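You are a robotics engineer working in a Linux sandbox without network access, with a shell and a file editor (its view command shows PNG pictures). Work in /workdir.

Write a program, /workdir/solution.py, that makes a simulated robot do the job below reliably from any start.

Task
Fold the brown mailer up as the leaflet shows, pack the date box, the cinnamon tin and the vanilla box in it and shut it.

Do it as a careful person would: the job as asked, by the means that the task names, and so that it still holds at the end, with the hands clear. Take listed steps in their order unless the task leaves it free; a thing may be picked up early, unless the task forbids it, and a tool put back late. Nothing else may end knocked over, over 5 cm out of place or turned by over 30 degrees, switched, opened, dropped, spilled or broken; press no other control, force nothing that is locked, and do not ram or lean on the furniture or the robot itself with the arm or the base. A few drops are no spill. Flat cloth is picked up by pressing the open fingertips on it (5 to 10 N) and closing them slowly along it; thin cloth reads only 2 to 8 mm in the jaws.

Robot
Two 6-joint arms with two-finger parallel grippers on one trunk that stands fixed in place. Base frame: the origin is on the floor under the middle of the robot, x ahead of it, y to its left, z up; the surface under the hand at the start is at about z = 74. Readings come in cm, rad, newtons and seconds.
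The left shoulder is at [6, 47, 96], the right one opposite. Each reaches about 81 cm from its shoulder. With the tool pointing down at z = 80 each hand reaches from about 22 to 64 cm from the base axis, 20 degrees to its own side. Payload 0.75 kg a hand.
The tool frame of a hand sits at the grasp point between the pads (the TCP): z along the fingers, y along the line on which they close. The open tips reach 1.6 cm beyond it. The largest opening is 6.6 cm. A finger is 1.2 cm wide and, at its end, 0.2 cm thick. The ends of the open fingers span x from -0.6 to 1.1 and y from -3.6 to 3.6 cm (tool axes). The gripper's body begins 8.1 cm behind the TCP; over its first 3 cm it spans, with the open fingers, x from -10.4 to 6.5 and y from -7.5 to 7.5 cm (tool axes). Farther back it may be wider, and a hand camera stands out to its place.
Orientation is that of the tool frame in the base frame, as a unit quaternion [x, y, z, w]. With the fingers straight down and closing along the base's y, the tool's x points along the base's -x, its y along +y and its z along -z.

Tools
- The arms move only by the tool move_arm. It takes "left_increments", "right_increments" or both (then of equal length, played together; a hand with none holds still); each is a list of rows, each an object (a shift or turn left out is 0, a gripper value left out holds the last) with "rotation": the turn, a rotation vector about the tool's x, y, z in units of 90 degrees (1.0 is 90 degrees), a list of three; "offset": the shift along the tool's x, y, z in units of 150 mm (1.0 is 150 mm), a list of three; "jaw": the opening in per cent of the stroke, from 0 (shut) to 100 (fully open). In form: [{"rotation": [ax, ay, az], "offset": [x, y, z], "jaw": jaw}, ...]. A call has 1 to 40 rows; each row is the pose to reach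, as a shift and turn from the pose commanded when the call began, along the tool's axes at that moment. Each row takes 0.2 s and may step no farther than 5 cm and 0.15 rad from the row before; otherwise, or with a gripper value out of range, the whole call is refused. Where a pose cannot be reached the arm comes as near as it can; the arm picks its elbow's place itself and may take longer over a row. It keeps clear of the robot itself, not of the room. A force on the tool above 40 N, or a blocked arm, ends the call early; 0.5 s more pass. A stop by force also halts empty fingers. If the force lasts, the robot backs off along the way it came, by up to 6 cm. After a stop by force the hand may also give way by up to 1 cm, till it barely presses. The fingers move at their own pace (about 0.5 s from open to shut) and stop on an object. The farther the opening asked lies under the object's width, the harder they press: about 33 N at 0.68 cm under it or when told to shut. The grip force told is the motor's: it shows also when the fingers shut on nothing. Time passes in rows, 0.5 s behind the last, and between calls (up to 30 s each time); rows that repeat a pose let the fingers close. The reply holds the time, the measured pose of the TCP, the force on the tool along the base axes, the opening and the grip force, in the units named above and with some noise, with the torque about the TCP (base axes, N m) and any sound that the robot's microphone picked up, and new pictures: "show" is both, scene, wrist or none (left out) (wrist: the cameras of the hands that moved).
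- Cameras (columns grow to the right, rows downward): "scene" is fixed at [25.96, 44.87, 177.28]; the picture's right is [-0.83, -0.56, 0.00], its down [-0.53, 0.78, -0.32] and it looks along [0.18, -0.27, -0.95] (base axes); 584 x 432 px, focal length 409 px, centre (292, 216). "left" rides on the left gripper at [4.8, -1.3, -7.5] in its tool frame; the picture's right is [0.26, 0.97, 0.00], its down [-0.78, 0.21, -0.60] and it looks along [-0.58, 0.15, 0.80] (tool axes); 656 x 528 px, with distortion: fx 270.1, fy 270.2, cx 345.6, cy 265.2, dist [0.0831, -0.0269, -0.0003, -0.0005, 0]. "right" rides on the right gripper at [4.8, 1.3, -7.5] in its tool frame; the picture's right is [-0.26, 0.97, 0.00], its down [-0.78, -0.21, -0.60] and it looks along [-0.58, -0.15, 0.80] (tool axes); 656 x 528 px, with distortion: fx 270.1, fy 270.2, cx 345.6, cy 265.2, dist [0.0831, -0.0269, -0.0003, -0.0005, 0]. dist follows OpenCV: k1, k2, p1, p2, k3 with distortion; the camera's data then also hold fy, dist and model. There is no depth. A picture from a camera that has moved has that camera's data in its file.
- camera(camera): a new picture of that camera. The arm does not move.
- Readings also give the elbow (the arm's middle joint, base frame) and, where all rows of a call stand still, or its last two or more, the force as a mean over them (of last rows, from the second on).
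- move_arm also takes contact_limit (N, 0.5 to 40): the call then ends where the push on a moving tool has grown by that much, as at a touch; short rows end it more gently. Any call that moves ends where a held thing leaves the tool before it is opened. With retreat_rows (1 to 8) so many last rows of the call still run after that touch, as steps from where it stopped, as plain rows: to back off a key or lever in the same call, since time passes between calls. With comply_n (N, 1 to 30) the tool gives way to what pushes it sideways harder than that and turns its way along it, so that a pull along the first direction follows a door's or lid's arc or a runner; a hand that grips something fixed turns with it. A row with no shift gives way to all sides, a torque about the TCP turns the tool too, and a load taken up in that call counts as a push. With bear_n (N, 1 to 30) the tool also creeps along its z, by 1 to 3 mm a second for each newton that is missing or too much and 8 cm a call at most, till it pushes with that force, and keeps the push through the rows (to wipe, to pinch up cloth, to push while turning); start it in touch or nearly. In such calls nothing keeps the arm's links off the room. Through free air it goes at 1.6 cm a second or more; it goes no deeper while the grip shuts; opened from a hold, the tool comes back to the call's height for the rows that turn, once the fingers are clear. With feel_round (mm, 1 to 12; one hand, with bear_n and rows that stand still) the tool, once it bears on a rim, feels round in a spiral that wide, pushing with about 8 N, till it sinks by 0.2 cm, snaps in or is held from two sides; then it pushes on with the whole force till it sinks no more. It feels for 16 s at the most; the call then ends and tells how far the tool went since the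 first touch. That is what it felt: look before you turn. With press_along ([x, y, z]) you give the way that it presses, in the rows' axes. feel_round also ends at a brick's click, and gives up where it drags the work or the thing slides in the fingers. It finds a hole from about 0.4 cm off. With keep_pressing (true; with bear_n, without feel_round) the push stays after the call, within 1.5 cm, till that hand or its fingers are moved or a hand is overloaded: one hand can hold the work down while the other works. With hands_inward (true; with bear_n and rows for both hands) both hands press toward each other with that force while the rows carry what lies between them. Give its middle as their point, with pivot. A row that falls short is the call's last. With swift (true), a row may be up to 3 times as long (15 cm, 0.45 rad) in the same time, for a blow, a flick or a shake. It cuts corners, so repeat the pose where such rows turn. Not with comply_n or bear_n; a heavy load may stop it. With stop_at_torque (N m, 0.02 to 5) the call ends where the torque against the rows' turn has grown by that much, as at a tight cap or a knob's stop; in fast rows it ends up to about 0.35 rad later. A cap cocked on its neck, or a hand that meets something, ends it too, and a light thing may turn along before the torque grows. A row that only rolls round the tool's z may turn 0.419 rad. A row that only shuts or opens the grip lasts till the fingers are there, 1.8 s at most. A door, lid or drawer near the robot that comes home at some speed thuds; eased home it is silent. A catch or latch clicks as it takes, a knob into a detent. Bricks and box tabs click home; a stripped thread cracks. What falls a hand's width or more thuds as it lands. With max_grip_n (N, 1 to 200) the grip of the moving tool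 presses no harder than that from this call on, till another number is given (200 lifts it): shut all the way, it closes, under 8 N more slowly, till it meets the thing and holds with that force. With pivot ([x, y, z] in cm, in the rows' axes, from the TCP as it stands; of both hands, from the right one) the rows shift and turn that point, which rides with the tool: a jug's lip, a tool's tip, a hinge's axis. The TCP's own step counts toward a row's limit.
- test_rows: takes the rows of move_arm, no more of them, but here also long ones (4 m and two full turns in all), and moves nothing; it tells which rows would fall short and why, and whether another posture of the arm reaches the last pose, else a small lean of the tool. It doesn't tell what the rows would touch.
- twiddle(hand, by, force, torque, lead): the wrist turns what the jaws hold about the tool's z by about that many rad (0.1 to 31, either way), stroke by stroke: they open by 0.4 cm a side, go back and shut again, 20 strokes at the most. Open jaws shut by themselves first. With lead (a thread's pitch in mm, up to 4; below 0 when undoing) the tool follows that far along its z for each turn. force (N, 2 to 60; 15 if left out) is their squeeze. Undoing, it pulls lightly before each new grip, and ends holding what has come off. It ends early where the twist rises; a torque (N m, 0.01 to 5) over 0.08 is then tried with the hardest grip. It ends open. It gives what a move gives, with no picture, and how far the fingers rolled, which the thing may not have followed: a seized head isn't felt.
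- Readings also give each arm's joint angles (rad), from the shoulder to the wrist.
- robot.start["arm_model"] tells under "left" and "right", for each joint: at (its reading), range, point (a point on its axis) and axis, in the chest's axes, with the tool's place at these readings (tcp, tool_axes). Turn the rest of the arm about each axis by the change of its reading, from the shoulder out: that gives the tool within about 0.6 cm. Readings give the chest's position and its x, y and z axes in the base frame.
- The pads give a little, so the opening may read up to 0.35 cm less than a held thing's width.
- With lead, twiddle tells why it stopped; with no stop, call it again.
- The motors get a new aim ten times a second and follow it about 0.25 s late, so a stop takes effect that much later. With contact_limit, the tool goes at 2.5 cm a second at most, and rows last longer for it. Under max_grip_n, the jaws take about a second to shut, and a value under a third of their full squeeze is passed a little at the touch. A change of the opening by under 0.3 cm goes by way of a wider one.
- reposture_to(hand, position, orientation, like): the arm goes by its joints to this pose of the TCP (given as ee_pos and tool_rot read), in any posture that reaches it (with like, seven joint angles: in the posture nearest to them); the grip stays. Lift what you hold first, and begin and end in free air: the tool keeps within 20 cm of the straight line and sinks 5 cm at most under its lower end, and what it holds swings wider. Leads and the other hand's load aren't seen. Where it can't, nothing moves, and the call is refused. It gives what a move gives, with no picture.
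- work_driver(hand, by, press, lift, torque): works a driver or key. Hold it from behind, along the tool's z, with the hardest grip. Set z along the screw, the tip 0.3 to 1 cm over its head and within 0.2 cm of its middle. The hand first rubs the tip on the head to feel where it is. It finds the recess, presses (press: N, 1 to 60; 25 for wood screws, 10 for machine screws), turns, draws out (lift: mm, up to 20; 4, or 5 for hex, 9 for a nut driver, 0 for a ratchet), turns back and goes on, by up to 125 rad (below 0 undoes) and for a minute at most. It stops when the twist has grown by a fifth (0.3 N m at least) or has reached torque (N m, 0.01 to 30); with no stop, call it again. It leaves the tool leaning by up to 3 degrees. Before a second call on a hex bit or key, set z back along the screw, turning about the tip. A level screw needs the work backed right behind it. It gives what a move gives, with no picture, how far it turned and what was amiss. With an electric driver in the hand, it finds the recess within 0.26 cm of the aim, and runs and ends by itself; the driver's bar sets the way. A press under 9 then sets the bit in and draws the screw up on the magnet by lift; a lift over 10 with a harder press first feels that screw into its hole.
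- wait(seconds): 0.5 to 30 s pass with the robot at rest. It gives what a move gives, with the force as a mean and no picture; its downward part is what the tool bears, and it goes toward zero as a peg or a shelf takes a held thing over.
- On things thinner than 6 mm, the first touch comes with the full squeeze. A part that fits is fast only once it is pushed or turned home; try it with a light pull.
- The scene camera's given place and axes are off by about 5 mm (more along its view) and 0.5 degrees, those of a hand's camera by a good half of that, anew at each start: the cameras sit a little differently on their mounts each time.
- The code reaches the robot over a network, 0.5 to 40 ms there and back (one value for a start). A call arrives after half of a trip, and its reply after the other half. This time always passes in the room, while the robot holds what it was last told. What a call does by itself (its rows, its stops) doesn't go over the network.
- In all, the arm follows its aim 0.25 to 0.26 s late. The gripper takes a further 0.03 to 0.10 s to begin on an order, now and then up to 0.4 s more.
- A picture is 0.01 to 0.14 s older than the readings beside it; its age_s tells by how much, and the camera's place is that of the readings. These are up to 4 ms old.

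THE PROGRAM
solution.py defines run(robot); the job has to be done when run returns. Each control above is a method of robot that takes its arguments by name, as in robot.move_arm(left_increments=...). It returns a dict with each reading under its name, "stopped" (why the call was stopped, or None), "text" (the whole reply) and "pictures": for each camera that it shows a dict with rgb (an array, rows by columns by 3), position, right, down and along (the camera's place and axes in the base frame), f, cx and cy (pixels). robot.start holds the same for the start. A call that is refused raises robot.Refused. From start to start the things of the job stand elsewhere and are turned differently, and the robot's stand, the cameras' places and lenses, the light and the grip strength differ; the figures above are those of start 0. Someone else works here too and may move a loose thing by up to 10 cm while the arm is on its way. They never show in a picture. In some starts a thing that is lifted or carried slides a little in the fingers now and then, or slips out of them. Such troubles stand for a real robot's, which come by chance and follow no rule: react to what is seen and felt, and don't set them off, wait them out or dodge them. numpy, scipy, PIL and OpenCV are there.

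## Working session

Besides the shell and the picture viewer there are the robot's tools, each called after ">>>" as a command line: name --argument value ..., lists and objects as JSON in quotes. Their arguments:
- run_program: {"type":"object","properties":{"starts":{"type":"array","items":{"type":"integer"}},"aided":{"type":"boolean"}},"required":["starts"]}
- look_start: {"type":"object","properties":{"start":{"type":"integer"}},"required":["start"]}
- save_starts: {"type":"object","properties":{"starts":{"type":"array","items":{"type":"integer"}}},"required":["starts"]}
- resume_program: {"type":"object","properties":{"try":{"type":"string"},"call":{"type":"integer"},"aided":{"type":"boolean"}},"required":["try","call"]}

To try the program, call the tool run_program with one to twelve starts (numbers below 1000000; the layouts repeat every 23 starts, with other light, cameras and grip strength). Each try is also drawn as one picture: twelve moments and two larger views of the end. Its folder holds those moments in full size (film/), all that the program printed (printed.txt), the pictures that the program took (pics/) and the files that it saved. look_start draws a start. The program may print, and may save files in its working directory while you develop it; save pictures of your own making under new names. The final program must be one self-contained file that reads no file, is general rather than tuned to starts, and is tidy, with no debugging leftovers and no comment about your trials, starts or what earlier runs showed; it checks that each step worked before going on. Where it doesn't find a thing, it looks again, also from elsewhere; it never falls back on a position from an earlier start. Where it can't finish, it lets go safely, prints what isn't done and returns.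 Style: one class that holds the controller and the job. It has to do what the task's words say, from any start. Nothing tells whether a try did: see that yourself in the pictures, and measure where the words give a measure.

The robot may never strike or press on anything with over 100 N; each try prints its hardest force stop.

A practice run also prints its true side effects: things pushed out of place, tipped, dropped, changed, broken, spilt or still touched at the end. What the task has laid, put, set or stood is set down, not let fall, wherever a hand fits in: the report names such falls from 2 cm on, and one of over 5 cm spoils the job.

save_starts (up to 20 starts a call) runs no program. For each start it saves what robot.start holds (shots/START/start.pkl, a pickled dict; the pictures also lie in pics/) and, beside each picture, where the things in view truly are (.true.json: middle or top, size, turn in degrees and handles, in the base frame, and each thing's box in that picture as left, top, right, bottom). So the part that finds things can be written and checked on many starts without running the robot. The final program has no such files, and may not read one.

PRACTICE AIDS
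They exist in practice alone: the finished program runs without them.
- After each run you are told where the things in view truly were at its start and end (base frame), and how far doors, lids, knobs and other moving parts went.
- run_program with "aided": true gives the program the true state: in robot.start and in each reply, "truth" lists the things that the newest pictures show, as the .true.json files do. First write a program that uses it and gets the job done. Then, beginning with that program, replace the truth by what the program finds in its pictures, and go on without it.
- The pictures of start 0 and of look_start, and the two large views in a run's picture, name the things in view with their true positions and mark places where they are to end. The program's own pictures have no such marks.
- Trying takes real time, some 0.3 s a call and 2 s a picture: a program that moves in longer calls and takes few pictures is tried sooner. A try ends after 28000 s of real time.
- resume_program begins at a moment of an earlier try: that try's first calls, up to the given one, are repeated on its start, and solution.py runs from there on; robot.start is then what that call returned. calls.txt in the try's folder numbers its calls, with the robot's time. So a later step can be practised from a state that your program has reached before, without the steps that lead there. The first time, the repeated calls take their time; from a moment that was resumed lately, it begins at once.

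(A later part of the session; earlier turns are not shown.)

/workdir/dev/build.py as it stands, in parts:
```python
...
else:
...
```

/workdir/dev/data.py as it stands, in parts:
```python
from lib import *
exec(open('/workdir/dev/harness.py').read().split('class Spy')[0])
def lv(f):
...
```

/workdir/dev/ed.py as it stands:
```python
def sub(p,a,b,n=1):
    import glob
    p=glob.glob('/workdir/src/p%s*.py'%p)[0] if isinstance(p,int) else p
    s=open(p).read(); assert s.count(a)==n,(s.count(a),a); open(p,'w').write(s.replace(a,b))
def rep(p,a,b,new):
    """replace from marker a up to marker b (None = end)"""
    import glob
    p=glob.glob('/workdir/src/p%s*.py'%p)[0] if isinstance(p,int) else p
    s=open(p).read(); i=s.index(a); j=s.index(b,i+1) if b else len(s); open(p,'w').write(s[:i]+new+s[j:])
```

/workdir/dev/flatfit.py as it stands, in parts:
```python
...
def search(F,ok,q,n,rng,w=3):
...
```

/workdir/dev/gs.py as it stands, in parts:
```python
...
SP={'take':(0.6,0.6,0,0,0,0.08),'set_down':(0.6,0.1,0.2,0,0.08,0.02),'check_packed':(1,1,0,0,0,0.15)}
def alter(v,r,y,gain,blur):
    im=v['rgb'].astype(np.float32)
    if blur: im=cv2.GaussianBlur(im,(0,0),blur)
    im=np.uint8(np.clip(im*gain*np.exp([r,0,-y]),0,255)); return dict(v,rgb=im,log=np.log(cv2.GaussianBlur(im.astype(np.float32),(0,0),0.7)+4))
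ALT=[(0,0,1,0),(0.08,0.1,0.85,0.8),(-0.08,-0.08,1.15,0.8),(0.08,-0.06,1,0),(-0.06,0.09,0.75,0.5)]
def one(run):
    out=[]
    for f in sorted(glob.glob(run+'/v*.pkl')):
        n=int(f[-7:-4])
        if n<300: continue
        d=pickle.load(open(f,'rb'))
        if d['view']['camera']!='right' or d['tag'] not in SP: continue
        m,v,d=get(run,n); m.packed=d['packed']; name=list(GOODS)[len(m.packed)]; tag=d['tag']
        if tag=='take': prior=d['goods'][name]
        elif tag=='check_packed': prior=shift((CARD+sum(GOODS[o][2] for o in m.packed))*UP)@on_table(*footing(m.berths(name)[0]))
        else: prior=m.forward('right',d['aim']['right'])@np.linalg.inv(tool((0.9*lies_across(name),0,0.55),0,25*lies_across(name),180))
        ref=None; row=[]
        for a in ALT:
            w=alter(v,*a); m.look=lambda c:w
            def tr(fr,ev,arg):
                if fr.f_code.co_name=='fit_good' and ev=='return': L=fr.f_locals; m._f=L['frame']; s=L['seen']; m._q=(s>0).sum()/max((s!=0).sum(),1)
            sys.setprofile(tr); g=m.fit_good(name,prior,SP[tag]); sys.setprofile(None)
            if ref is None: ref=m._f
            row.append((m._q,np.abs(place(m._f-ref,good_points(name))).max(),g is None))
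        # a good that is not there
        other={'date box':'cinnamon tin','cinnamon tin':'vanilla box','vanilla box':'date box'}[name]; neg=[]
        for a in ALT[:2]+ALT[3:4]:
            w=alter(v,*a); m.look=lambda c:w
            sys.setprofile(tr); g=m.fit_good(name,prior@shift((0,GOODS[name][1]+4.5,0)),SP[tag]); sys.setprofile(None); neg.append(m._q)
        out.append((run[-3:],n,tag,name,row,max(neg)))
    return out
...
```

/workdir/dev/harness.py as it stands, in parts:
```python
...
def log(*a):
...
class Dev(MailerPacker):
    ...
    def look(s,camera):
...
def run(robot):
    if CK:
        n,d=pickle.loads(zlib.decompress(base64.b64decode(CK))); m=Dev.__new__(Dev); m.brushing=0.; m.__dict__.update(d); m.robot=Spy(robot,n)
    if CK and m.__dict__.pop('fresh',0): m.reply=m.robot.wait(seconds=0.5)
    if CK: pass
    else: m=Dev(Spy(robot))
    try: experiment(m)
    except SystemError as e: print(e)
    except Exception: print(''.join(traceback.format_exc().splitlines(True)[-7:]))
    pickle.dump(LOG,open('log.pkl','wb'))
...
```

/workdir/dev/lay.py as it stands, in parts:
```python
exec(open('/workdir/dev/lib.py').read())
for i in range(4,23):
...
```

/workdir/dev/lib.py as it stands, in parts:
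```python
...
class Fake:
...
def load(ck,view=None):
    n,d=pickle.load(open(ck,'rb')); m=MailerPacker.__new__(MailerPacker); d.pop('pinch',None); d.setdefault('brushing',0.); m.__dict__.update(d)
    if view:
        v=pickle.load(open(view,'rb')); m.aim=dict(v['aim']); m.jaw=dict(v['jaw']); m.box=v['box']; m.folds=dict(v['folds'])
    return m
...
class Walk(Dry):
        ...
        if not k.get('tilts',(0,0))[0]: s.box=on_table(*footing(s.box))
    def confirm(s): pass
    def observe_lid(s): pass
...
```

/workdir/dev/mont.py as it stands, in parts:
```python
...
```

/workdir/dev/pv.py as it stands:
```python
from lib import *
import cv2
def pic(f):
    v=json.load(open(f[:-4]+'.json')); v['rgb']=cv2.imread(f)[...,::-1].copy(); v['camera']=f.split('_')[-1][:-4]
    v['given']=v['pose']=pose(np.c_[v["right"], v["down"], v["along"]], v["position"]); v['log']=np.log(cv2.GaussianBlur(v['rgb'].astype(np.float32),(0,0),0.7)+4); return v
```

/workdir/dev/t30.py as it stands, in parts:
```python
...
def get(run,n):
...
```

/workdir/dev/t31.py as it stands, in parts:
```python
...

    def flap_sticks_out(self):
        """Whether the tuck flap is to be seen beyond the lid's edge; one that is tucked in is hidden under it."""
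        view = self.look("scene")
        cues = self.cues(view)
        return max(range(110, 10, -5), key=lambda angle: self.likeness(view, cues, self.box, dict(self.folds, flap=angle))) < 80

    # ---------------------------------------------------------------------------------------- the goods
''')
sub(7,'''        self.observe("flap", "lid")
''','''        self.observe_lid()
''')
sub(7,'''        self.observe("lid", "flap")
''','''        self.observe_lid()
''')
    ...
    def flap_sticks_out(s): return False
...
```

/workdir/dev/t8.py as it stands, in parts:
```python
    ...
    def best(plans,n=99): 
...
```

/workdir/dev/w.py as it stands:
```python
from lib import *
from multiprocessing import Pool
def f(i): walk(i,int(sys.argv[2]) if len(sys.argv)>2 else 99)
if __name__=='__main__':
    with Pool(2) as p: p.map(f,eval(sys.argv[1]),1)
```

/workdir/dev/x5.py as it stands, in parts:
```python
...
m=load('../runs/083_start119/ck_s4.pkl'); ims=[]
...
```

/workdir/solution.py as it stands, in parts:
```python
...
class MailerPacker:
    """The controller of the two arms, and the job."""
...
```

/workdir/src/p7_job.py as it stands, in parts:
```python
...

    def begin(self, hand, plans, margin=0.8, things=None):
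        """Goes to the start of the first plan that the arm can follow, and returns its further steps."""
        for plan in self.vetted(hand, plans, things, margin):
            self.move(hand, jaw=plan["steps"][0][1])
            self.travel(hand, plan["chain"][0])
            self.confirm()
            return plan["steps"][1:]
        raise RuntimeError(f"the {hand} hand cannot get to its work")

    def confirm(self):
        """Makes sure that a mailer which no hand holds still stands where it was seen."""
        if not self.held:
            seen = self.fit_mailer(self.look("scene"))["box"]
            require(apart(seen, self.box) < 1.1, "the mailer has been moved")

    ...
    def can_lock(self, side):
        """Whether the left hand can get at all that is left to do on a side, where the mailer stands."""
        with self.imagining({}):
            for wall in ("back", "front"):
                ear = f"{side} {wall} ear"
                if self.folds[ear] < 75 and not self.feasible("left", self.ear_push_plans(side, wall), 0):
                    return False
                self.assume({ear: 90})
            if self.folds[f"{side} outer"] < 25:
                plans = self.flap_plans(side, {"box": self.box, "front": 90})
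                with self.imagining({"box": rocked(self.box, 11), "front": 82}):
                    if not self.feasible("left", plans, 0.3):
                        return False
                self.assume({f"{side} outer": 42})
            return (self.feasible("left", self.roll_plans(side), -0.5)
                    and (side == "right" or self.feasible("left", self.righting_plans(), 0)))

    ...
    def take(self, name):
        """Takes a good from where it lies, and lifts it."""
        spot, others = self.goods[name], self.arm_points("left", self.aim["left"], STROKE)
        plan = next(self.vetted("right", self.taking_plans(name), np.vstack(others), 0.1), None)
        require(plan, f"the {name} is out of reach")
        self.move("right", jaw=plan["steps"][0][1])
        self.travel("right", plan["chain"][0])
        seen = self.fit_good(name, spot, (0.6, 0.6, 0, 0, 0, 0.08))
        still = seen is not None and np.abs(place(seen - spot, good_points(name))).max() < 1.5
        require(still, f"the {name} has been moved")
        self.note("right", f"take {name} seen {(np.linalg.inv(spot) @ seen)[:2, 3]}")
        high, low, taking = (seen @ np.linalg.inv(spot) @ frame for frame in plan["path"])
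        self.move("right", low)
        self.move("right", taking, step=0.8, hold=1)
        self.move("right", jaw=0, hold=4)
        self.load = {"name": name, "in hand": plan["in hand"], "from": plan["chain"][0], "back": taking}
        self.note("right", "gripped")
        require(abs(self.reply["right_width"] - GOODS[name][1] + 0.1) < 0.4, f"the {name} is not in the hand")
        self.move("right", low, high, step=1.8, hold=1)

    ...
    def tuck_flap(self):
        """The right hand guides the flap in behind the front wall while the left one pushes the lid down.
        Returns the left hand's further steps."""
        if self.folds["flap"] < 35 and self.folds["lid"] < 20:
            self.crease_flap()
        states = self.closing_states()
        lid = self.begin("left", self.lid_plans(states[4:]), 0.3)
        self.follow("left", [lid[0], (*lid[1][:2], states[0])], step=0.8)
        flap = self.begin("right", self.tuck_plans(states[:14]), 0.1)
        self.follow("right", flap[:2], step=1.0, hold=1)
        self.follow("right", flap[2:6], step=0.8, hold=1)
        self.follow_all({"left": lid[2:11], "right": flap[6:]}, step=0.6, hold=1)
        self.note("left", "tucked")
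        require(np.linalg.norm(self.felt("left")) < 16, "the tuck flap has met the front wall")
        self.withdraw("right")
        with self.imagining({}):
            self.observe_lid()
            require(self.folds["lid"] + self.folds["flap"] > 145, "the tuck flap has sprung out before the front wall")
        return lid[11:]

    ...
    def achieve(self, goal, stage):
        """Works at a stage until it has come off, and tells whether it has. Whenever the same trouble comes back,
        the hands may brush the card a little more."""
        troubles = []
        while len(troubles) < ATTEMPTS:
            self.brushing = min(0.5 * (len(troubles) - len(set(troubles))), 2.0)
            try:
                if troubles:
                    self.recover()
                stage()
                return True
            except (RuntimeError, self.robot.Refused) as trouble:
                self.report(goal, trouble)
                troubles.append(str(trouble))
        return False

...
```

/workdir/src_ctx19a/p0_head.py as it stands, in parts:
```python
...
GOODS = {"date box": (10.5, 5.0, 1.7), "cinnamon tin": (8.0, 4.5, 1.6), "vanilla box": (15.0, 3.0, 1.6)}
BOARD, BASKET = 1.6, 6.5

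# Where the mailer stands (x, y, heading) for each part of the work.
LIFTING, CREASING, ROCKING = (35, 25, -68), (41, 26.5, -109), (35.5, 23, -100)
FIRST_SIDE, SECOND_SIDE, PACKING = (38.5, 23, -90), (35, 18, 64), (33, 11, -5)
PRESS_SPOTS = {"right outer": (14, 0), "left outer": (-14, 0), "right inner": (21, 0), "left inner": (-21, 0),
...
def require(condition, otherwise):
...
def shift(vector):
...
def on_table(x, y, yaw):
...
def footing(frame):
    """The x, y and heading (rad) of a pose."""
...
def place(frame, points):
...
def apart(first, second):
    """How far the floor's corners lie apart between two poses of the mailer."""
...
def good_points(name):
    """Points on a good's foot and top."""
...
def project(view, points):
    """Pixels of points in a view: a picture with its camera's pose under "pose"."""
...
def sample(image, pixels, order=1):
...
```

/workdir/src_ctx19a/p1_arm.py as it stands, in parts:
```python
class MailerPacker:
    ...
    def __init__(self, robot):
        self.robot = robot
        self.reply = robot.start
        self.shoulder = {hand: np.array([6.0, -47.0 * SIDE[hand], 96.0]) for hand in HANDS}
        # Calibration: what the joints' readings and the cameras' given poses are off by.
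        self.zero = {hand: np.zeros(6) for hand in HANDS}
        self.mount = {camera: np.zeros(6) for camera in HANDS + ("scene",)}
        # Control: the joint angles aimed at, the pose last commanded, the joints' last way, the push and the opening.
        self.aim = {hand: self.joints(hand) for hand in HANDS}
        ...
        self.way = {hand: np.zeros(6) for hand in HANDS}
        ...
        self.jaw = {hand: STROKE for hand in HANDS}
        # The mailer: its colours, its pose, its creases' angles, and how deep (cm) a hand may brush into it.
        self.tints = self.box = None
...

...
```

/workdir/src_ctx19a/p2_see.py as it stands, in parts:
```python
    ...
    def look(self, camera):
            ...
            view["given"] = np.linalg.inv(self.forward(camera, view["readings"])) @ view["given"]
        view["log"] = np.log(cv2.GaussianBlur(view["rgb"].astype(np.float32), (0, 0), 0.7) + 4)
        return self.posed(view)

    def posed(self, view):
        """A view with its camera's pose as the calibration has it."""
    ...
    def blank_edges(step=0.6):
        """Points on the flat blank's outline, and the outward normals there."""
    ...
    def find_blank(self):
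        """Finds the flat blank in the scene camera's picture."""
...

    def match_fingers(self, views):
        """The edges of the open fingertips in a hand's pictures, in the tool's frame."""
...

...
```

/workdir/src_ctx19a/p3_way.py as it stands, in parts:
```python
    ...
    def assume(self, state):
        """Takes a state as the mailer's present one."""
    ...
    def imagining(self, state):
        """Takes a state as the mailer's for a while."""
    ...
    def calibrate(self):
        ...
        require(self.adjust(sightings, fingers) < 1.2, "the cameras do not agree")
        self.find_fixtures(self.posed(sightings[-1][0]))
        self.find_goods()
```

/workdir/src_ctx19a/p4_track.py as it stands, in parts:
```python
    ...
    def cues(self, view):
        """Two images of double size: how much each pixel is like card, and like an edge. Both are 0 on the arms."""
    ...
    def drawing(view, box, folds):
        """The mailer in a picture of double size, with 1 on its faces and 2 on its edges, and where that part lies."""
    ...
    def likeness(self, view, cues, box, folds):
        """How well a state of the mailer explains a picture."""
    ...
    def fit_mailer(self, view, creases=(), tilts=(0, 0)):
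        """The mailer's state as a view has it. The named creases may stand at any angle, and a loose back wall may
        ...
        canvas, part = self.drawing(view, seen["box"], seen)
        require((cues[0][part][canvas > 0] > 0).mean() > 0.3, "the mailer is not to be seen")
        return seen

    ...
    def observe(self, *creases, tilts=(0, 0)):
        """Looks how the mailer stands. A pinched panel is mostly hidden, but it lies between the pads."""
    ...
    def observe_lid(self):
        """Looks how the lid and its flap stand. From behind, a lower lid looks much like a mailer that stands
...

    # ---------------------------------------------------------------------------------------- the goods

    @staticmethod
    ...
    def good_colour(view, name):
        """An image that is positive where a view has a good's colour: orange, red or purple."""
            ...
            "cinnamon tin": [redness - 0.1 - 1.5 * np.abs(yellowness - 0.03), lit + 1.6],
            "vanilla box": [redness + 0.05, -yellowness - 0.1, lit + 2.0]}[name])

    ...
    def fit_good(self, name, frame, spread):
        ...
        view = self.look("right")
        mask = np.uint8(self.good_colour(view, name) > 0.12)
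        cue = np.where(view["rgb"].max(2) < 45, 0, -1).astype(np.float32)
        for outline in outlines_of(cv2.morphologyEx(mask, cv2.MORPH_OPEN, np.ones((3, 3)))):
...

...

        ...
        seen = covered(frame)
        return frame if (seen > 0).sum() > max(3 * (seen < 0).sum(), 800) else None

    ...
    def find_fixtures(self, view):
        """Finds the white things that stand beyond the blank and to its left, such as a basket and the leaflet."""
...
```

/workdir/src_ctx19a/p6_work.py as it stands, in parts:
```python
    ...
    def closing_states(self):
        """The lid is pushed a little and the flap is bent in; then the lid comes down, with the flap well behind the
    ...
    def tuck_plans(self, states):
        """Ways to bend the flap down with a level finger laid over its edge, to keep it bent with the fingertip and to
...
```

```bash
cd /workdir/dev; sed -n 36,47p ../src/p0_head.py; cat > x1.py <<'EOF'
from ed import *
sub(0,'''BOARD, BASKET = 1.6, 6.5
''','''BOARD, BASKET = 1.6, 6.5

# The blank's red, green and blue to a camera without a colour cast, as logarithms over that of its green.
CARD_TINT = np.array([0.17, 0, -0.27])
''')
sub(1,'''        # Calibration: what the joints' readings and the cameras' given poses are off by.
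''','''        # Calibration: what the joints' readings and the cameras' given poses and colours are off by.
''')
sub(1,'''        # Control: the joint''','''        self.cast = {camera: np.zeros(3, np.float32) for camera in self.mount}
        # Control: the joint''')
sub(2,'''(0, 0), 0.7) + 4)
''','''(0, 0), 0.7) + 4) - self.cast[camera]
''')
sub(2,'''    def match_fingers(self, views):''','''    def balance(self, view):
        """Learns a camera's colour cast from its view of the flat blank."""
        pixels = project(self.posed(view), place(self.box, 0.6 * self.blank_edges()[0]))
        card = np.array([sample(channel, pixels, 0) for channel in np.moveaxis(view["log"], -1, 0)])
        brown = (card[0] - card[2] > 0.15) & (card[1] > 3.9)
        require(brown.any(), "the blank is not to be seen")
        self.cast[view["camera"]] += np.median((card - card[1])[:, brown], axis=1) - CARD_TINT

    def match_fingers(self, views):''')
sub(3,'''        self.find_fixtures(self''','''        for view, _ in fingers:
            self.balance(view)
        self.find_fixtures(self''')
sub(4,'''        mask = np.uint8(self.good_colour(view, name) > 0.12)
''','''        mask = cv2.morphologyEx(np.uint8(self.good_colour(view, name) > 0.1), cv2.MORPH_CLOSE, np.ones((5, 5)))
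''')
sub(4,'''[redness + 0.05, -yellowness - 0.1, lit + 2.0]''','''[redness + 0.15, -yellowness - 0.05, lit + 2.0]''')
sub(4,'''max(3 * (seen < 0).sum(), 800)''','''max(1.5 * (seen < 0).sum(), 800)''')
sub('/workdir/dev/harness.py','''m.brushing=0.;''','''m.brushing=0.; m.cast={c:np.zeros(3,np.float32) for c in ('left','right','scene')};''')
sub('/workdir/dev/gs.py','''def one(run):
    out=[]''','''def one(run):
    out=[]
    for f in sorted(glob.glob(run+'/v*.pkl')):
        m0,v0,d=get(run,int(f[-7:-4]))
        if v0['camera']=='right': break
    cast={}
    for a in ALT:
        m0.cast={'right':np.zeros(3,np.float32)}; m0.balance(alter0(v0,*a)); cast[a]=m0.cast['right']
    def alter(v,*a): w=alter0(v,*a); w['log']-=cast[a]; return w''')
sub('/workdir/dev/gs.py','def alter(v,r,y','def alter0(v,r,y')
EOF
python3 x1.py; export OMP_NUM_THREADS=1; time python3 gs.py; python3 x5.py
```

```text
EAR, RAISED_EAR = "left back ear", 8
ATTEMPTS = 7
HANGING, ROCKED = (0, 4), (8, 4)
TIP = np.array([0.4, 0.0, 1.6])

# The outline of the open fingers' ends as the left hand's camera sees it, in the plane of the tips.
FINGER_OUTLINES = ([(-1.37, -3.78), (-0.12, -3.33), (0.92, -3.33), (0.59, -4.28)],
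                   [(0.59, 4.53), (0.89, 3.28), (-0.12, 3.28), (-1.44, 4.16)])

# The goods in the order of stacking, with their sizes.
GOODS = {"date box": (10.5, 5.0, 1.7), "cinnamon tin": (8.0, 4.5, 1.6), "vanilla box": (15.0, 3.0, 1.6)}
BOARD, BASKET = 1.6, 6.5
take date  11 minq [0.95 0.95 0.95 0.95 0.95] maxd [0.   0.12 0.12 0.   0.11] none [0 0 0 0 0] neg [0. 0. 0.]
take cinna 12 minq [0.95 0.96 0.96 0.95 0.96] maxd [0.   0.04 0.07 0.   0.  ] none [0 0 0 0 0] neg [0. 0. 0.]
take vanil 15 minq [0.97 0.97 0.97 0.97 0.97] maxd [0.   0.14 0.14 0.07 0.14] none [0 0 0 0 0] neg [0. 0. 0.]
set_d date  11 minq [0.99 0.99 0.99 0.99 0.98] maxd [0.   0.47 0.21 0.13 1.09] none [0 0 0 0 0] neg [0. 0. 0.]
set_d cinna 11 minq [0.95 0.96 0.95 0.97 0.96] maxd [0.   4.38 4.38 4.35 4.31] none [0 0 0 0 0] neg [0. 0. 0.]
set_d vanil 11 minq [0.99 1.   0.99 0.99 0.99] maxd [0.   2.   1.35 0.77 1.2 ] none [0 0 0 0 0] neg [0.   0.   0.91]
check date  11 minq [0.98 0.98 0.98 0.98 0.98] maxd [0.   0.1  0.1  0.1  0.12] none [0 0 0 0 0] neg [0. 0. 0.]
check cinna 11 minq [0.96 0.97 0.96 0.96 0.97] maxd [0.   0.08 0.12 0.12 0.01] none [0 0 0 0 0] neg [0. 0. 0.]
check vanil 11 minq [0.95 0.96 0.95 0.94 0.97] maxd [0.   0.26 0.24 0.26 1.64] none [0 0 0 0 0] neg [0.   0.   0.66]
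251 [ 35.12 -23.45  75.6 ] 156.80139923095703 (35.0, -23.8, 157)
   hand (array([ 34.31, -23.99,  75.6 ]), np.float64(156.25135974763145), np.float64(0.8509980136609648))
252 [ 56.43 -17.32  75.6 ] 131.8778839111328 (57.4, -17.4, -48)
   hand (array([ 57.42, -17.64,  75.6 ]), np.float64(131.8778839111328), np.float64(0.9894558428845457))
245 [35.85 -9.04 75.6 ] 4.39870548248291 (35, -9.1, 4)
   hand (array([35.01, -8.95, 75.6 ]), np.float64(1.5109981950235605), np.float64(0.9318474302916834))
real	0m41.356s
user	1m14.607s
sys	0m2.313s
```

```bash
cd /workdir/dev; sed -e "s/row.append((m._q,np.abs(place(m._f-ref,good_points(name))).max(),g is None))/row.append((m._q,(np.linalg.inv(prior)@m._f)[0,3],g is None))/" -e "/^    for tag in SP:/,\$d" gs.py > gs2.py; cat >> gs2.py <<'EOF'
    for r in R:
        if r[2]=='set_down' and r[3]!='vanilla box': print(r[0],r[1],r[3][:4],np.array(r[4])[:,1],end=' | ' if r[3][0]=='d' else '\n')
EOF
OMP_NUM_THREADS=1 python3 gs2.py; grep -h " slid" ../runs/083*/log.txt | awk '{printf "%s ",$3} NR%3==0{printf "| "}'
```

```text
115 387 date [0.45 0.53 0.53 0.53 0.6 ] | 115 415 cinn [0.15 0.15 0.15 0.15 0.3 ]
116 376 date [0.45 0.45 0.45 0.45 0.6 ] | 116 400 cinn [ 0.3  -0.24 -0.21 -0.24 -0.11]
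118 403 date [-0.15 -0.15 -0.15 -0.15  0.  ] | 118 427 cinn [-0.15 -0.15 -0.15 -0.15 -0.15]
120 371 date [-0.05  0.21 -0.04 -0.05  0.52] | 120 394 cinn [0.32 0.31 0.31 0.26 0.03]
121 357 date [ 0.   -0.07 -0.15  0.   -0.07] | 121 380 cinn [-0.   -0.   -0.    0.    0.57]
122 357 date [0.15 0.15 0.16 0.15 0.22] | 122 381 cinn [0. 0. 0. 0. 0.]
123 395 date [-0.    0.15  0.    0.08  0.15] | 123 419 cinn [-0.04 -0.05 -0.02 -0.01 -0.01]
125 383 date [-0. -0. -0. -0.  0.] | 125 406 cinn [0.23 0.23 0.23 0.23 0.3 ]
126 402 date [0.28 0.28 0.24 0.21 0.3 ] | 126 445 cinn [-0.  0. -0.  0.  0.]
128 418 date [ 0. -0. -0. -0.  0.] | 128 442 cinn [ 0.    0.    0.    0.01 -0.04]
134 371 date [0.22 0.22 0.14 0.16 0.28] | 134 395 cinn [-0.33 -0.35 -0.38 -0.37 -0.31]
0.53 0.15 -0.83 | 0.45 0.27 -0.75 | -0.15 -0.15 -0.84 | -0.04 -0.32 -0.45 | -0.07 0.02 -0.45 | 0.16 0.00 -0.90 | 0.00 0.01 -0.67 | -0.00 0.23 -0.60 | 0.28 -0.00 -0.15 | -0.00 0.00 -0.37 | 0.16 -0.38 -0.90 | 
```

```bash
cd /workdir/dev; cat > x8.py <<'EOF'
from pv import *
from t30 import get
R=pickle.load(open('fe0.pkl','rb'))+pickle.load(open('fe1.pkl','rb')); o=[]
for run,n,tag,ask,held,r,t,prev in R:
    if n<300 and tag not in('begin','touch_down'): continue
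    m,v,d=get(run,n); st=r['old'][0]; c,p=m.drawing(v,st['box'],st); s=m.cues(v)[0][p][c>0]; o.append((round((s>0).mean(),2),round((s<0).mean(),2),run[-3:],n,tag,round(apart(st['box'],prev['box']),1)))
for x in sorted(o)[:14]: print(*x)
print('most negative'); 
for x in sorted(o,key=lambda x:x[0]/(x[1]+.001))[:5]: print(*x)
print('apart',sorted([x[-1] for x in o if x[4] in('begin','touch_down')])[-25:])
m=load('../runs/083_start119/ck_s4.pkl'); R='../runs/086_start246/pics/'; m.box=on_table(34.4,32,np.radians(-114)); v=pic(R+'000_scene.png'); m.look=lambda c:pic(sorted(glob.glob(R+'*scene.png'))[1]); m.find_blank(); print(footing(m.box))
m.folds=dict(load('../runs/083_start134/ck_s9.pkl').folds); m.locked=['left','right']; m.held={}; m.box=on_table(33,12,np.radians(-4))
for f in sorted(glob.glob(R+'*scene.png')):
    n=int(f.split('/')[-1][:3])
    if 440<n<511:
        v=pic(f); m.look=lambda c:v
        if n in(476,477,478,497,498,499) or 465<n<480: m.folds['flap']=max(m.folds['flap'],46); m.observe_lid()
        elif n<465: m.observe()
        st=dict(m.folds,box=m.box); c,p=m.drawing(v,st['box'],st); s=m.cues(v)[0][p][c>0]; print(n,footing(m.box),m.folds['lid'],m.folds['flap'],round((s>0).mean(),2),round((s<0).mean(),2))
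EOF
OMP_NUM_THREADS=1 python3 x8.py; sed -n '440,475p' ../runs/086_start246/calls.txt | tr '\n' ';'
```

```text
0.37 0.02 125 479 observe_lid 1.0
0.37 0.04 123 491 observe_lid 1.2
0.39 0.05 116 467 observe_lid 0.7
0.45 0.06 128 377 begin 0.3
0.47 0.03 134 507 observe_lid 1.0
0.47 0.06 121 317 begin 0.3
0.47 0.06 128 394 fold_wing 0.0
0.47 0.07 128 381 hold_front 0.3
0.48 0.06 128 382 fold_wing 0.0
0.48 0.06 128 396 hold_front 0.0
0.48 0.08 121 322 fold_wing 0.0
0.49 0.04 123 359 hold_front 0.6
0.49 0.06 134 332 fold_wing 0.4
0.49 0.07 121 321 hold_front 0.1
most negative
0.64 0.36 128 428 pack 0.2
0.65 0.35 134 405 pack 0.2
0.65 0.34 134 381 pack 0.1
0.52 0.27 134 429 pack 0.0
0.52 0.26 134 435 begin 0.0
apart [np.float64(0.1), np.float64(0.2), np.float64(0.2), np.float64(0.2), np.float64(0.2), np.float64(0.2), np.float64(0.2), np.float64(0.2), np.float64(0.2), np.float64(0.2), np.float64(0.2), np.float64(0.3), np.float64(0.3), np.float64(0.3), np.float64(0.3), np.float64(0.3), np.float64(0.4), np.float64(0.4), np.float64(0.4), np.float64(0.5), np.float64(0.5), np.float64(0.5), np.float64(0.8), np.float64(1.4), np.float64(1.9)]
[35.13 32.41 -1.97]
453 [33.59 12.   -0.05] 0 0.0 0.75 0.11
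459 [33.59 12.   -0.05] 0 0.0 0.69 0.13
472 [33.68 13.59 -0.05] 6 36 0.73 0.11
476 [33.54 13.6  -0.05] 6 34 0.44 0.05
482 [33.54 13.6  -0.05] 6 34 0.32 0.02
487 [33.54 13.6  -0.05] 6 34 0.18 0.09
497 [33.48 13.87 -0.03] 38.590903064500054 65.68108239251337 0.74 0.07
498 [33.67 14.02 -0.02] 43.590903064500054 61.681082392513375 0.74 0.08
499 [33.76 13.93 -0.03] 42.590903064500054 62.681082392513375 0.74 0.08
503 [33.76 13.93 -0.03] 42.590903064500054 62.681082392513375 0.31 0.03
509 [33.76 13.93 -0.03] 42.590903064500054 62.681082392513375 0.22 0.05
440 738.8 s reposture_to;441 740.3 s reposture_to;442 740.3 s camera;443 743.5 s move_arm;444 744.4 s move_arm;445 745.9 s reposture_to;446 747.4 s reposture_to;447 748.8 s reposture_to;448 748.8 s camera;449 751.6 s move_arm;450 754.3 s move_arm;451 758.8 s move_arm;452 760.3 s move_arm;453 760.3 s camera;454 762.1 s move_arm;455 763.6 s move_arm;456 765.2 s reposture_to;457 766.8 s reposture_to;458 768.3 s reposture_to;459 769.2 s move_arm;460 770.8 s move_arm;461 772.1 s reposture_to;462 773.5 s reposture_to;463 773.5 s camera;464 774.7 s camera;465 777.1 s camera;466 778.1 s move_arm;467 779.5 s reposture_to;468 780.8 s reposture_to;469 780.8 s camera;470 784.0 s move_arm;471 784.7 s move_arm;472 786.2 s reposture_to;473 787.7 s reposture_to;474 789.1 s reposture_to;475 789.1 s camera;
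```

```bash
cd /workdir/dev; cat > x1.py <<'EOF'
from ed import *
sub(4,'''        require((cues[0][part][canvas > 0] > 0).mean() > 0.3, "the mailer is not to be seen")
''','''        shown = cues[0][part][canvas > 0]
        require((shown > 0).sum() > 0.7 * (shown < 0).sum(), "the mailer is not to be seen")
''')
EOF
python3 x1.py; grep -n "brushing" ../src/*.py | cut -c1-170; cat > x9.py <<'EOF'
from pv import *
m=load('../runs/083_start119/ck_s4.pkl'); R='../runs/086_start246/pics/'; m.look=lambda c:pic(sorted(glob.glob(R+'*scene.png'))[1]); m.find_blank()
m.folds=dict(load('../runs/083_start134/ck_s9.pkl').folds); m.locked=['left','right']; m.held={}; m.box=on_table(33,12,np.radians(-4))
for f in sorted(glob.glob(R+'*scene.png')):
    n=int(f.split('/')[-1][:3])
    if 440<n<560:
        v=pic(f); m.look=lambda c:v; o=''
        if n<465: m.observe()
        elif n==472: m.assume({'flap':48}); m.observe_lid()
        elif n==487:
            m.assume(m.closing_states()[12])
            with m.imagining({}): m.observe_lid(); o=(footing(m.box),m.folds['lid'],m.folds['flap'])
        elif (n-497)%22 in(0,): m.observe('lid','flap','left wing','right wing')
        elif (n-497)%22==1 and n>490: m.observe_lid()
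        elif (n-497)%22==2: continue
        else: o='apart %.1f'%apart(m.fit_mailer(v)['box'],m.box)
        print(n,footing(m.box),round(m.folds['lid']),round(m.folds['flap']),o)
EOF
OMP_NUM_THREADS=1 python3 x9.py; cd ..; python3 - <<'EOF'
import cv2,numpy as np
R='/workdir/runs/086_start246/pics/'
cv2.imwrite('/workdir/dev/v.png',np.hstack([cv2.resize(cv2.imread(R+'%d_scene.png'%n)[140:300,260:420],None,fx=2,fy=2,interpolation=cv2.INTER_CUBIC) for n in (472,487,498,509)]))
EOF
```

```text
../src/p1_arm.py:21:        self.brushing = 0.0
../src/p3_way.py:21:        return balls(points, CARD / 2 - self.brushing)
../src/p7_job.py:665:            self.brushing = min(0.5 * (len(troubles) - len(set(troubles))), 2.0)
453 [33.59 12.   -0.05] 0 0 
459 [33.59 12.   -0.05] 0 0 
472 [33.8  13.41 -0.04] 5 38 
476 [33.8  13.41 -0.04] 5 38 apart 0.2
482 [33.8  13.41 -0.04] 5 38 apart 1.3
487 [33.8  13.41 -0.04] 60 122 (array([33.95, 14.12, -0.04]), np.int64(71), np.float64(77.5))
497 [33.72 13.9  -0.03] 44 62 
498 [33.72 13.9  -0.03] 44 62 
503 [33.72 13.9  -0.03] 44 62 apart 0.2
509 [33.72 13.9  -0.03] 44 62 apart 1.0
519 [33.63 13.93 -0.03] 43 62 
520 [33.63 13.93 -0.03] 43 62 
525 [33.63 13.93 -0.03] 43 62 apart 0.0
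531 [33.63 13.93 -0.03] 43 62 apart 0.8
541 [33.62 13.83 -0.03] 43 62 
542 [33.62 13.83 -0.03] 43 62 
547 [33.62 13.83 -0.03] 43 62 apart 0.1
553 [33.62 13.83 -0.03] 43 62 apart 0.7
```

View /workdir/dev/v.png

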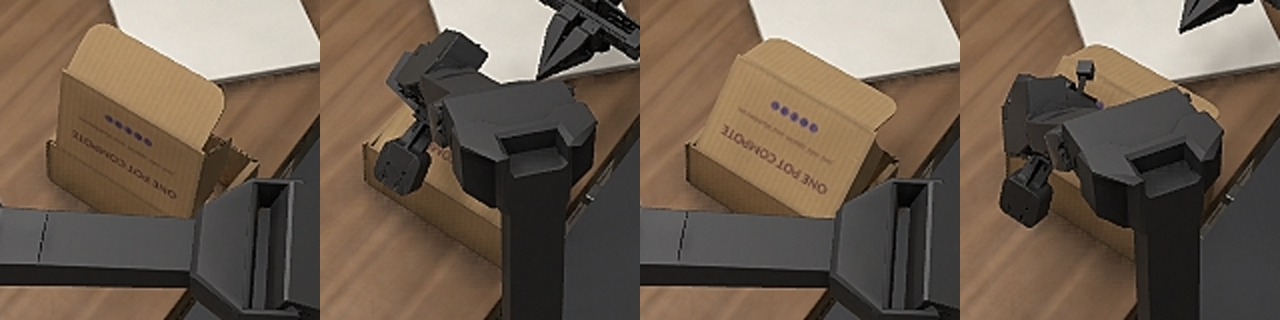

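```bash
cd /workdir/dev; grep -l "sprung out" ../runs/*/log.txt; grep -A3 "tucked" ../runs/067_start28/log.txt | cut -c1-170 | tail -12; cat > x10.py <<'EOF'
from pv import *
from t30 import get
import re
def prof(m,v):
    cues=m.cues(v); seen=m.fit_mailer(v,('lid','flap')); best={}
    for off in np.arange(-2,2.1,0.4):
        b=seen['box']@shift((0,off,0))
        for lid in range(52,73,4):
            for s in range(95,186,10):
                best[s]=max(best.get(s,-1e9),m.likeness(v,cues,b,dict(seen,lid=lid,flap=s-lid)))
    return np.int32(np.array(list(best.values()))-best[165])
for run in sorted(glob.glob('../runs/083_*'))+sorted(glob.glob('../runs/079_*')):
    t=open(run+'/log.txt').read(); g=re.search(r'\[(\d+)\] tucked',t)
    if g: m,v,d=get(run,int(g[1])+2); m.locked=d['locked']; p=prof(m,v); print(run[-3:],p[:5].max(),p[5:].max(),end=' | ')
m,v,d=get('../runs/067_start28',511); m.locked=d['locked']; print('\nsprung',prof(m,v),d['tag'])
m=load('../runs/083_start119/ck_s4.pkl'); R='../runs/086_start246/pics/'; m.look=lambda c:pic(sorted(glob.glob(R+'*scene.png'))[1]); m.find_blank()
m.folds=dict(load('../runs/083_start134/ck_s9.pkl').folds,lid=60,flap=122); m.locked=['left','right']; m.held={}; m.box=on_table(33.8,13.4,-0.04); print('246',prof(m,pic(R+'487_scene.png')))
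EOF
OMP_NUM_THREADS=1 python3 x10.py
```

```text
--
   [590] tucked l tip [ 0.  -2.  11.3] err [ 0. -0. -0.] F [-2.4  2.9  2.1] w 4.98
   [590] tucked r tip [-0.4 -5.   8.9] err [-0.4  0.2  0. ] F [-0.3  1.   0.4] w 0.01
   [603] shut_lid (33.2 13.0 -6) moved [0.  0.2 0. ] [0. 0. 0.] lid=67 flap=87
!! [603] t=1044 the lid shut: the lid is not shut (shut_lid)
== ck f603 call 603 t=1044
--
   [625] tucked l tip [ 0.1 -2.  11.3] err [ 0.1 -0.   0. ] F [-2.4  2.1  1.6] w 5.0
   [625] tucked r tip [-0.4 -5.   9. ] err [-0.4  0.2  0.1] F [1.  0.9 1.6] w 0.01
   [638] shut_lid (33.4 16.6 -6) moved [-0.1  3.5  0. ] [0. 0. 0.] lid=67 flap=62
!! [638] t=1102 the lid shut: the lid is not shut (shut_lid)
== ck f638 call 638 t=1102
115 -723 0 | 116 -535 149 | 118 -1115 0 | 120 -833 41 | 121 -916 0 | 122 -476 93 | 123 -753 0 | 125 -512 56 | 126 -780 193 | 128 -587 0 | 134 -951 0 | 101 -1051 0 | t81 -599 31 | t84 -1024 0 | t85 -635 0 | t86 -1209 0 | t87 -1013 0 | t89 -1175 0 | t90 -392 50 | t91 -409 0 | t94 -798 0 | 
sprung [1647 1676 1265  894  550  282    7    0    0    0] begin
246 [-139  -83  -60    0    0    0    0    0    0    0]
```

```bash
cd /workdir/dev; cat > x1.py <<'EOF'
from ed import *
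sub(4,'''    # ---------------------------------------------------------------------------------------- the goods
''','''    def flap_sticks_out(self):
        """Whether the flap of a lid that is more than half down shows beyond the front wall."""
        view = self.look("scene")
        cues, seen = self.cues(view), self.fit_mailer(view, ("lid", "flap"))

        def best(slopes):
            return max(self.likeness(view, cues, seen["box"] @ shift((0, way, 0)), dict(seen, lid=lid, flap=slope - lid))
                       for way, lid, slope in itertools.product(np.arange(-2, 2.1, 0.4), range(52, 73, 4), slopes))

        return best(range(95, 136, 10)) > best(range(145, 186, 10)) + 60

    # ---------------------------------------------------------------------------------------- the goods
''')
sub(4,'''            return max(self.likeness(view, cues, seen["box"] @ shift((0, way, 0)), dict(seen, lid=lid, flap=slope - lid))
                       for way, lid, slope in''','''            return max(self.likeness(view, cues, seen["box"] @ shift((0, v, 0)), dict(seen, lid=lid, flap=slope - lid))
                       for v, lid, slope in''')
sub(7,'''        with self.imagining({}):
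            self.observe_lid()
            require(self.folds["lid"] + self.folds["flap"] > 145, "the tuck flap has sprung out before the front wall")
''','''        require(not self.flap_sticks_out(), "the tuck flap has sprung out before the front wall")
''')
sub(7,'''    def begin(self, hand, plans, margin=0.8, things=None):''','''    def begin(self, hand, plans, margin=0.8, things=None, within=1.1):''')
sub(7,'''            self.confirm()
            return plan''','''            self.confirm(within)
            return plan''')
sub(7,'''    def confirm(self):''','''    def confirm(self, within=1.1):''')
sub(7,'''< 1.1, "the mailer has been moved")''','''< within + self.slack / 2, "the mailer has been moved")''')
sub(7,'''self.tuck_plans(states[:14]), 0.1)''','''self.tuck_plans(states[:14]), 0.1, within=2.0)''')
sub(7,'''good_points(name))).max() < 1.5
''','''good_points(name))).max() < 1.5 + self.slack
''')
sub(7,'''the hands may brush the card a little more."""''','''clearances and checks of position are given a little more slack."""''')
sub(7,'self.brushing','self.slack')
sub(3,'self.brushing','self.slack')
sub(1,'''        # The mailer: its colours, its pose, its creases' angles, and how deep (cm) a hand may brush into it.''','''        # The mailer: its colours, its pose, its creases' angles, and the slack (cm) in clearances and checks.''')
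sub(1,'self.brushing','self.slack')
sub('/workdir/dev/harness.py','m.brushing','m.slack')
sub('/workdir/dev/lib.py',"d.setdefault('brushing',0.)","d.setdefault('slack',0.)")
EOF
python3 x1.py; grep -n brushing *.py | cut -c1-60; cat > x10.py <<'EOF'
from pv import *
from t30 import get
import re
for run in sorted(glob.glob('../runs/083_*')):
    t=open(run+'/log.txt').read(); g=re.search(r'\[(\d+)\] tucked',t)
    if g: m,v,d=get(run,int(g[1])+2); m.locked=d['locked']; m.look=lambda c:v; print(m.flap_sticks_out(),end=' ')
m,v,d=get('../runs/067_start28',511); m.locked=d['locked'];  m.look=lambda c:v; print(m.flap_sticks_out())
EOF
OMP_NUM_THREADS=1 python3 x10.py; cd ..; ls runs/086_start232/film; python3 - <<'EOF'
import cv2,numpy as np,glob
ims=[]
for r in sorted(glob.glob('/workdir/runs/086_*')):
    f=sorted(glob.glob(r+'/pics/*scene.png'))[-1]; im=cv2.imread(f); im=cv2.resize(im,None,fx=.57,fy=.57,interpolation=cv2.INTER_AREA); cv2.putText(im,r[-3:],(5,18),0,.6,(0,255,255),2); ims.append(im)
cv2.imwrite('/workdir/dev/v.png',np.vstack([np.hstack(ims[i:i+4]) for i in (0,4,8)]))
EOF
```

```text
final_086.py:296:        self.brushing = 0.0
final_086.py:651:        return balls(points, CARD / 2 - sel
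final_086.py:2109:            self.brushing = min(0.5 * (len
p52.py:29:        self.brushing = 0.0
p52.py:32:''','''for name in names]), CARD / 2 - self.brushi
p52.py:120:            self.brushing = min(0.5 * (len(troubl
p53.py:46:        self.brushing = 0.0
p53.py:59:        self.brushing = 0.0
p53.py:90:sub(3,'''        return balls(np.vstack([place(box
p53.py:92:        return balls(points, CARD / 2 - self.brush
x1.py:35:sub(7,'self.brushing','self.slack')
x1.py:36:sub(3,'self.brushing','self.slack')
x1.py:38:sub(1,'self.brushing','self.slack')
x1.py:39:sub('/workdir/dev/harness.py','m.brushing','m.slack
x1.py:40:sub('/workdir/dev/lib.py',"d.setdefault('brushing',
False False False False False False False False False False False True
00_0s.png
01_74s.png
02_190s.png
03_316s.png
04_395s.png
05_471s.png
06_571s.png
07_589s.png
08_635s.png
09_691s.png
10_765s.png
11_814s.png
```

View /workdir/dev/v.png

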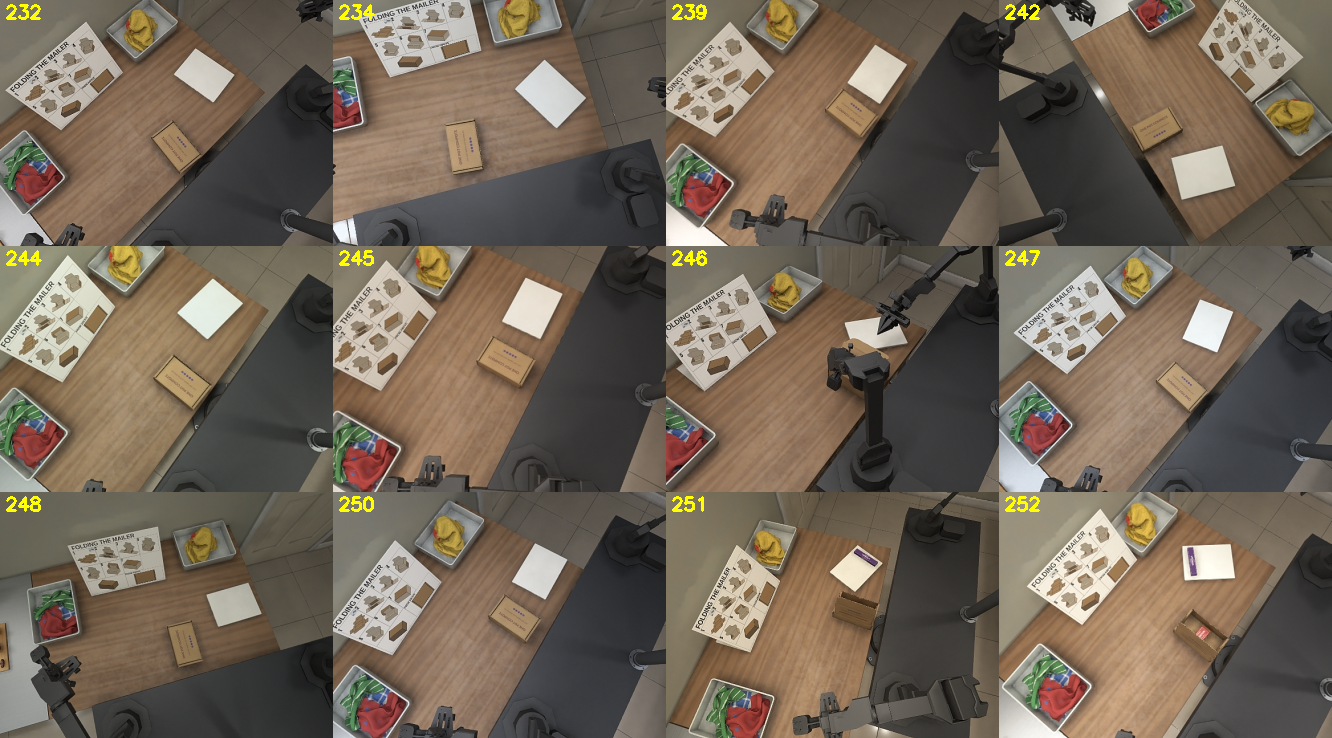

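View /workdir/runs/086_start244/film.png

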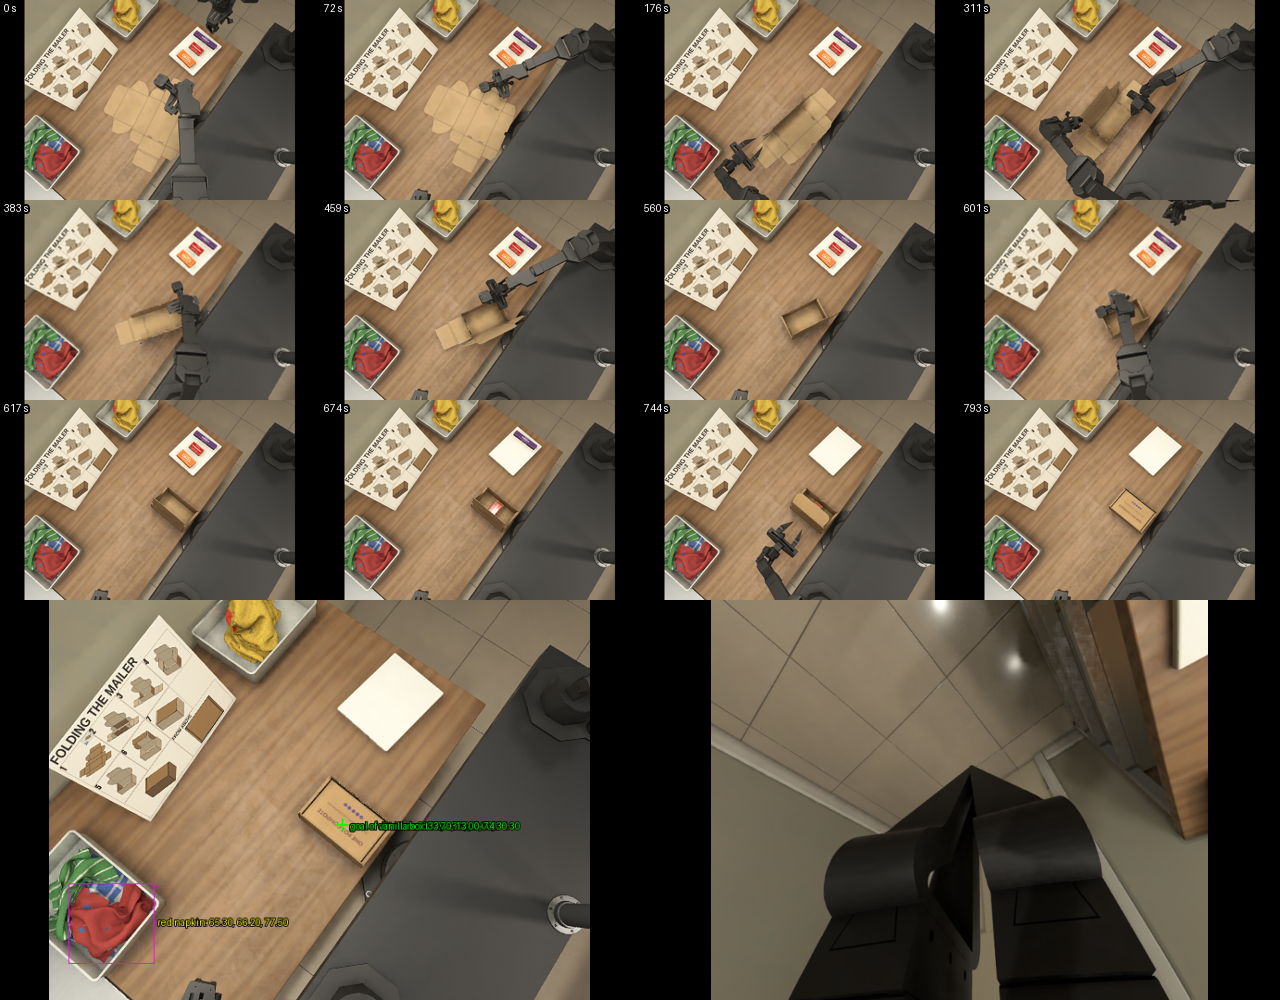

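```bash
cd /workdir; python3 dev/build.py final; awk 'length>120' solution.py; cp -r src src_ctx19b; cd dev; OMP_NUM_THREADS=1 python3 w.py "[3]" | tail -3; cat > x11.py <<'EOF'
from lib import *
f=Fake(0); m=MailerPacker(f); m.find_blank(); v=m.look('left'); m.balance(v); print(m.cast, m.look('left')['log'].dtype)
EOF
python3 x11.py
```

```text
 3 (28 23 -86) FAIL the back wall up: TypeError('Walk.confirm() takes 1 positional argument but 2 were given') at crease_back:1681>scoop_ear:1660>begin:1490
{'left': array([-0.03,  0.  ,  0.01], dtype=float32), 'right': array([0., 0., 0.], dtype=float32), 'scene': array([0., 0., 0.], dtype=float32)} float32
```

```bash
cd /workdir/dev; sed -i 's/def confirm(s):/def confirm(s,within=0):/' lib.py; grep -n "def confirm\|def observe_lid\|def regrip\|def flap_sticks" lib.py; sed -i 's/^\( *\)def confirm(s,within=0):/\1def flap_sticks_out(s): return False\n&/' lib.py; OMP_NUM_THREADS=1 python3 w.py "[3]" | tail -3
```

```text
94:    def confirm(s,within=0): pass
95:    def observe_lid(s): pass
 3 (28 23 -86) | (36 23 -100) 0s | (38 23 -84) 3s | (35 18 64) 1s | 4 0s | 5 0s | (33 11 -5) 0s | 7 0s | 8 0s | 9 0s
```

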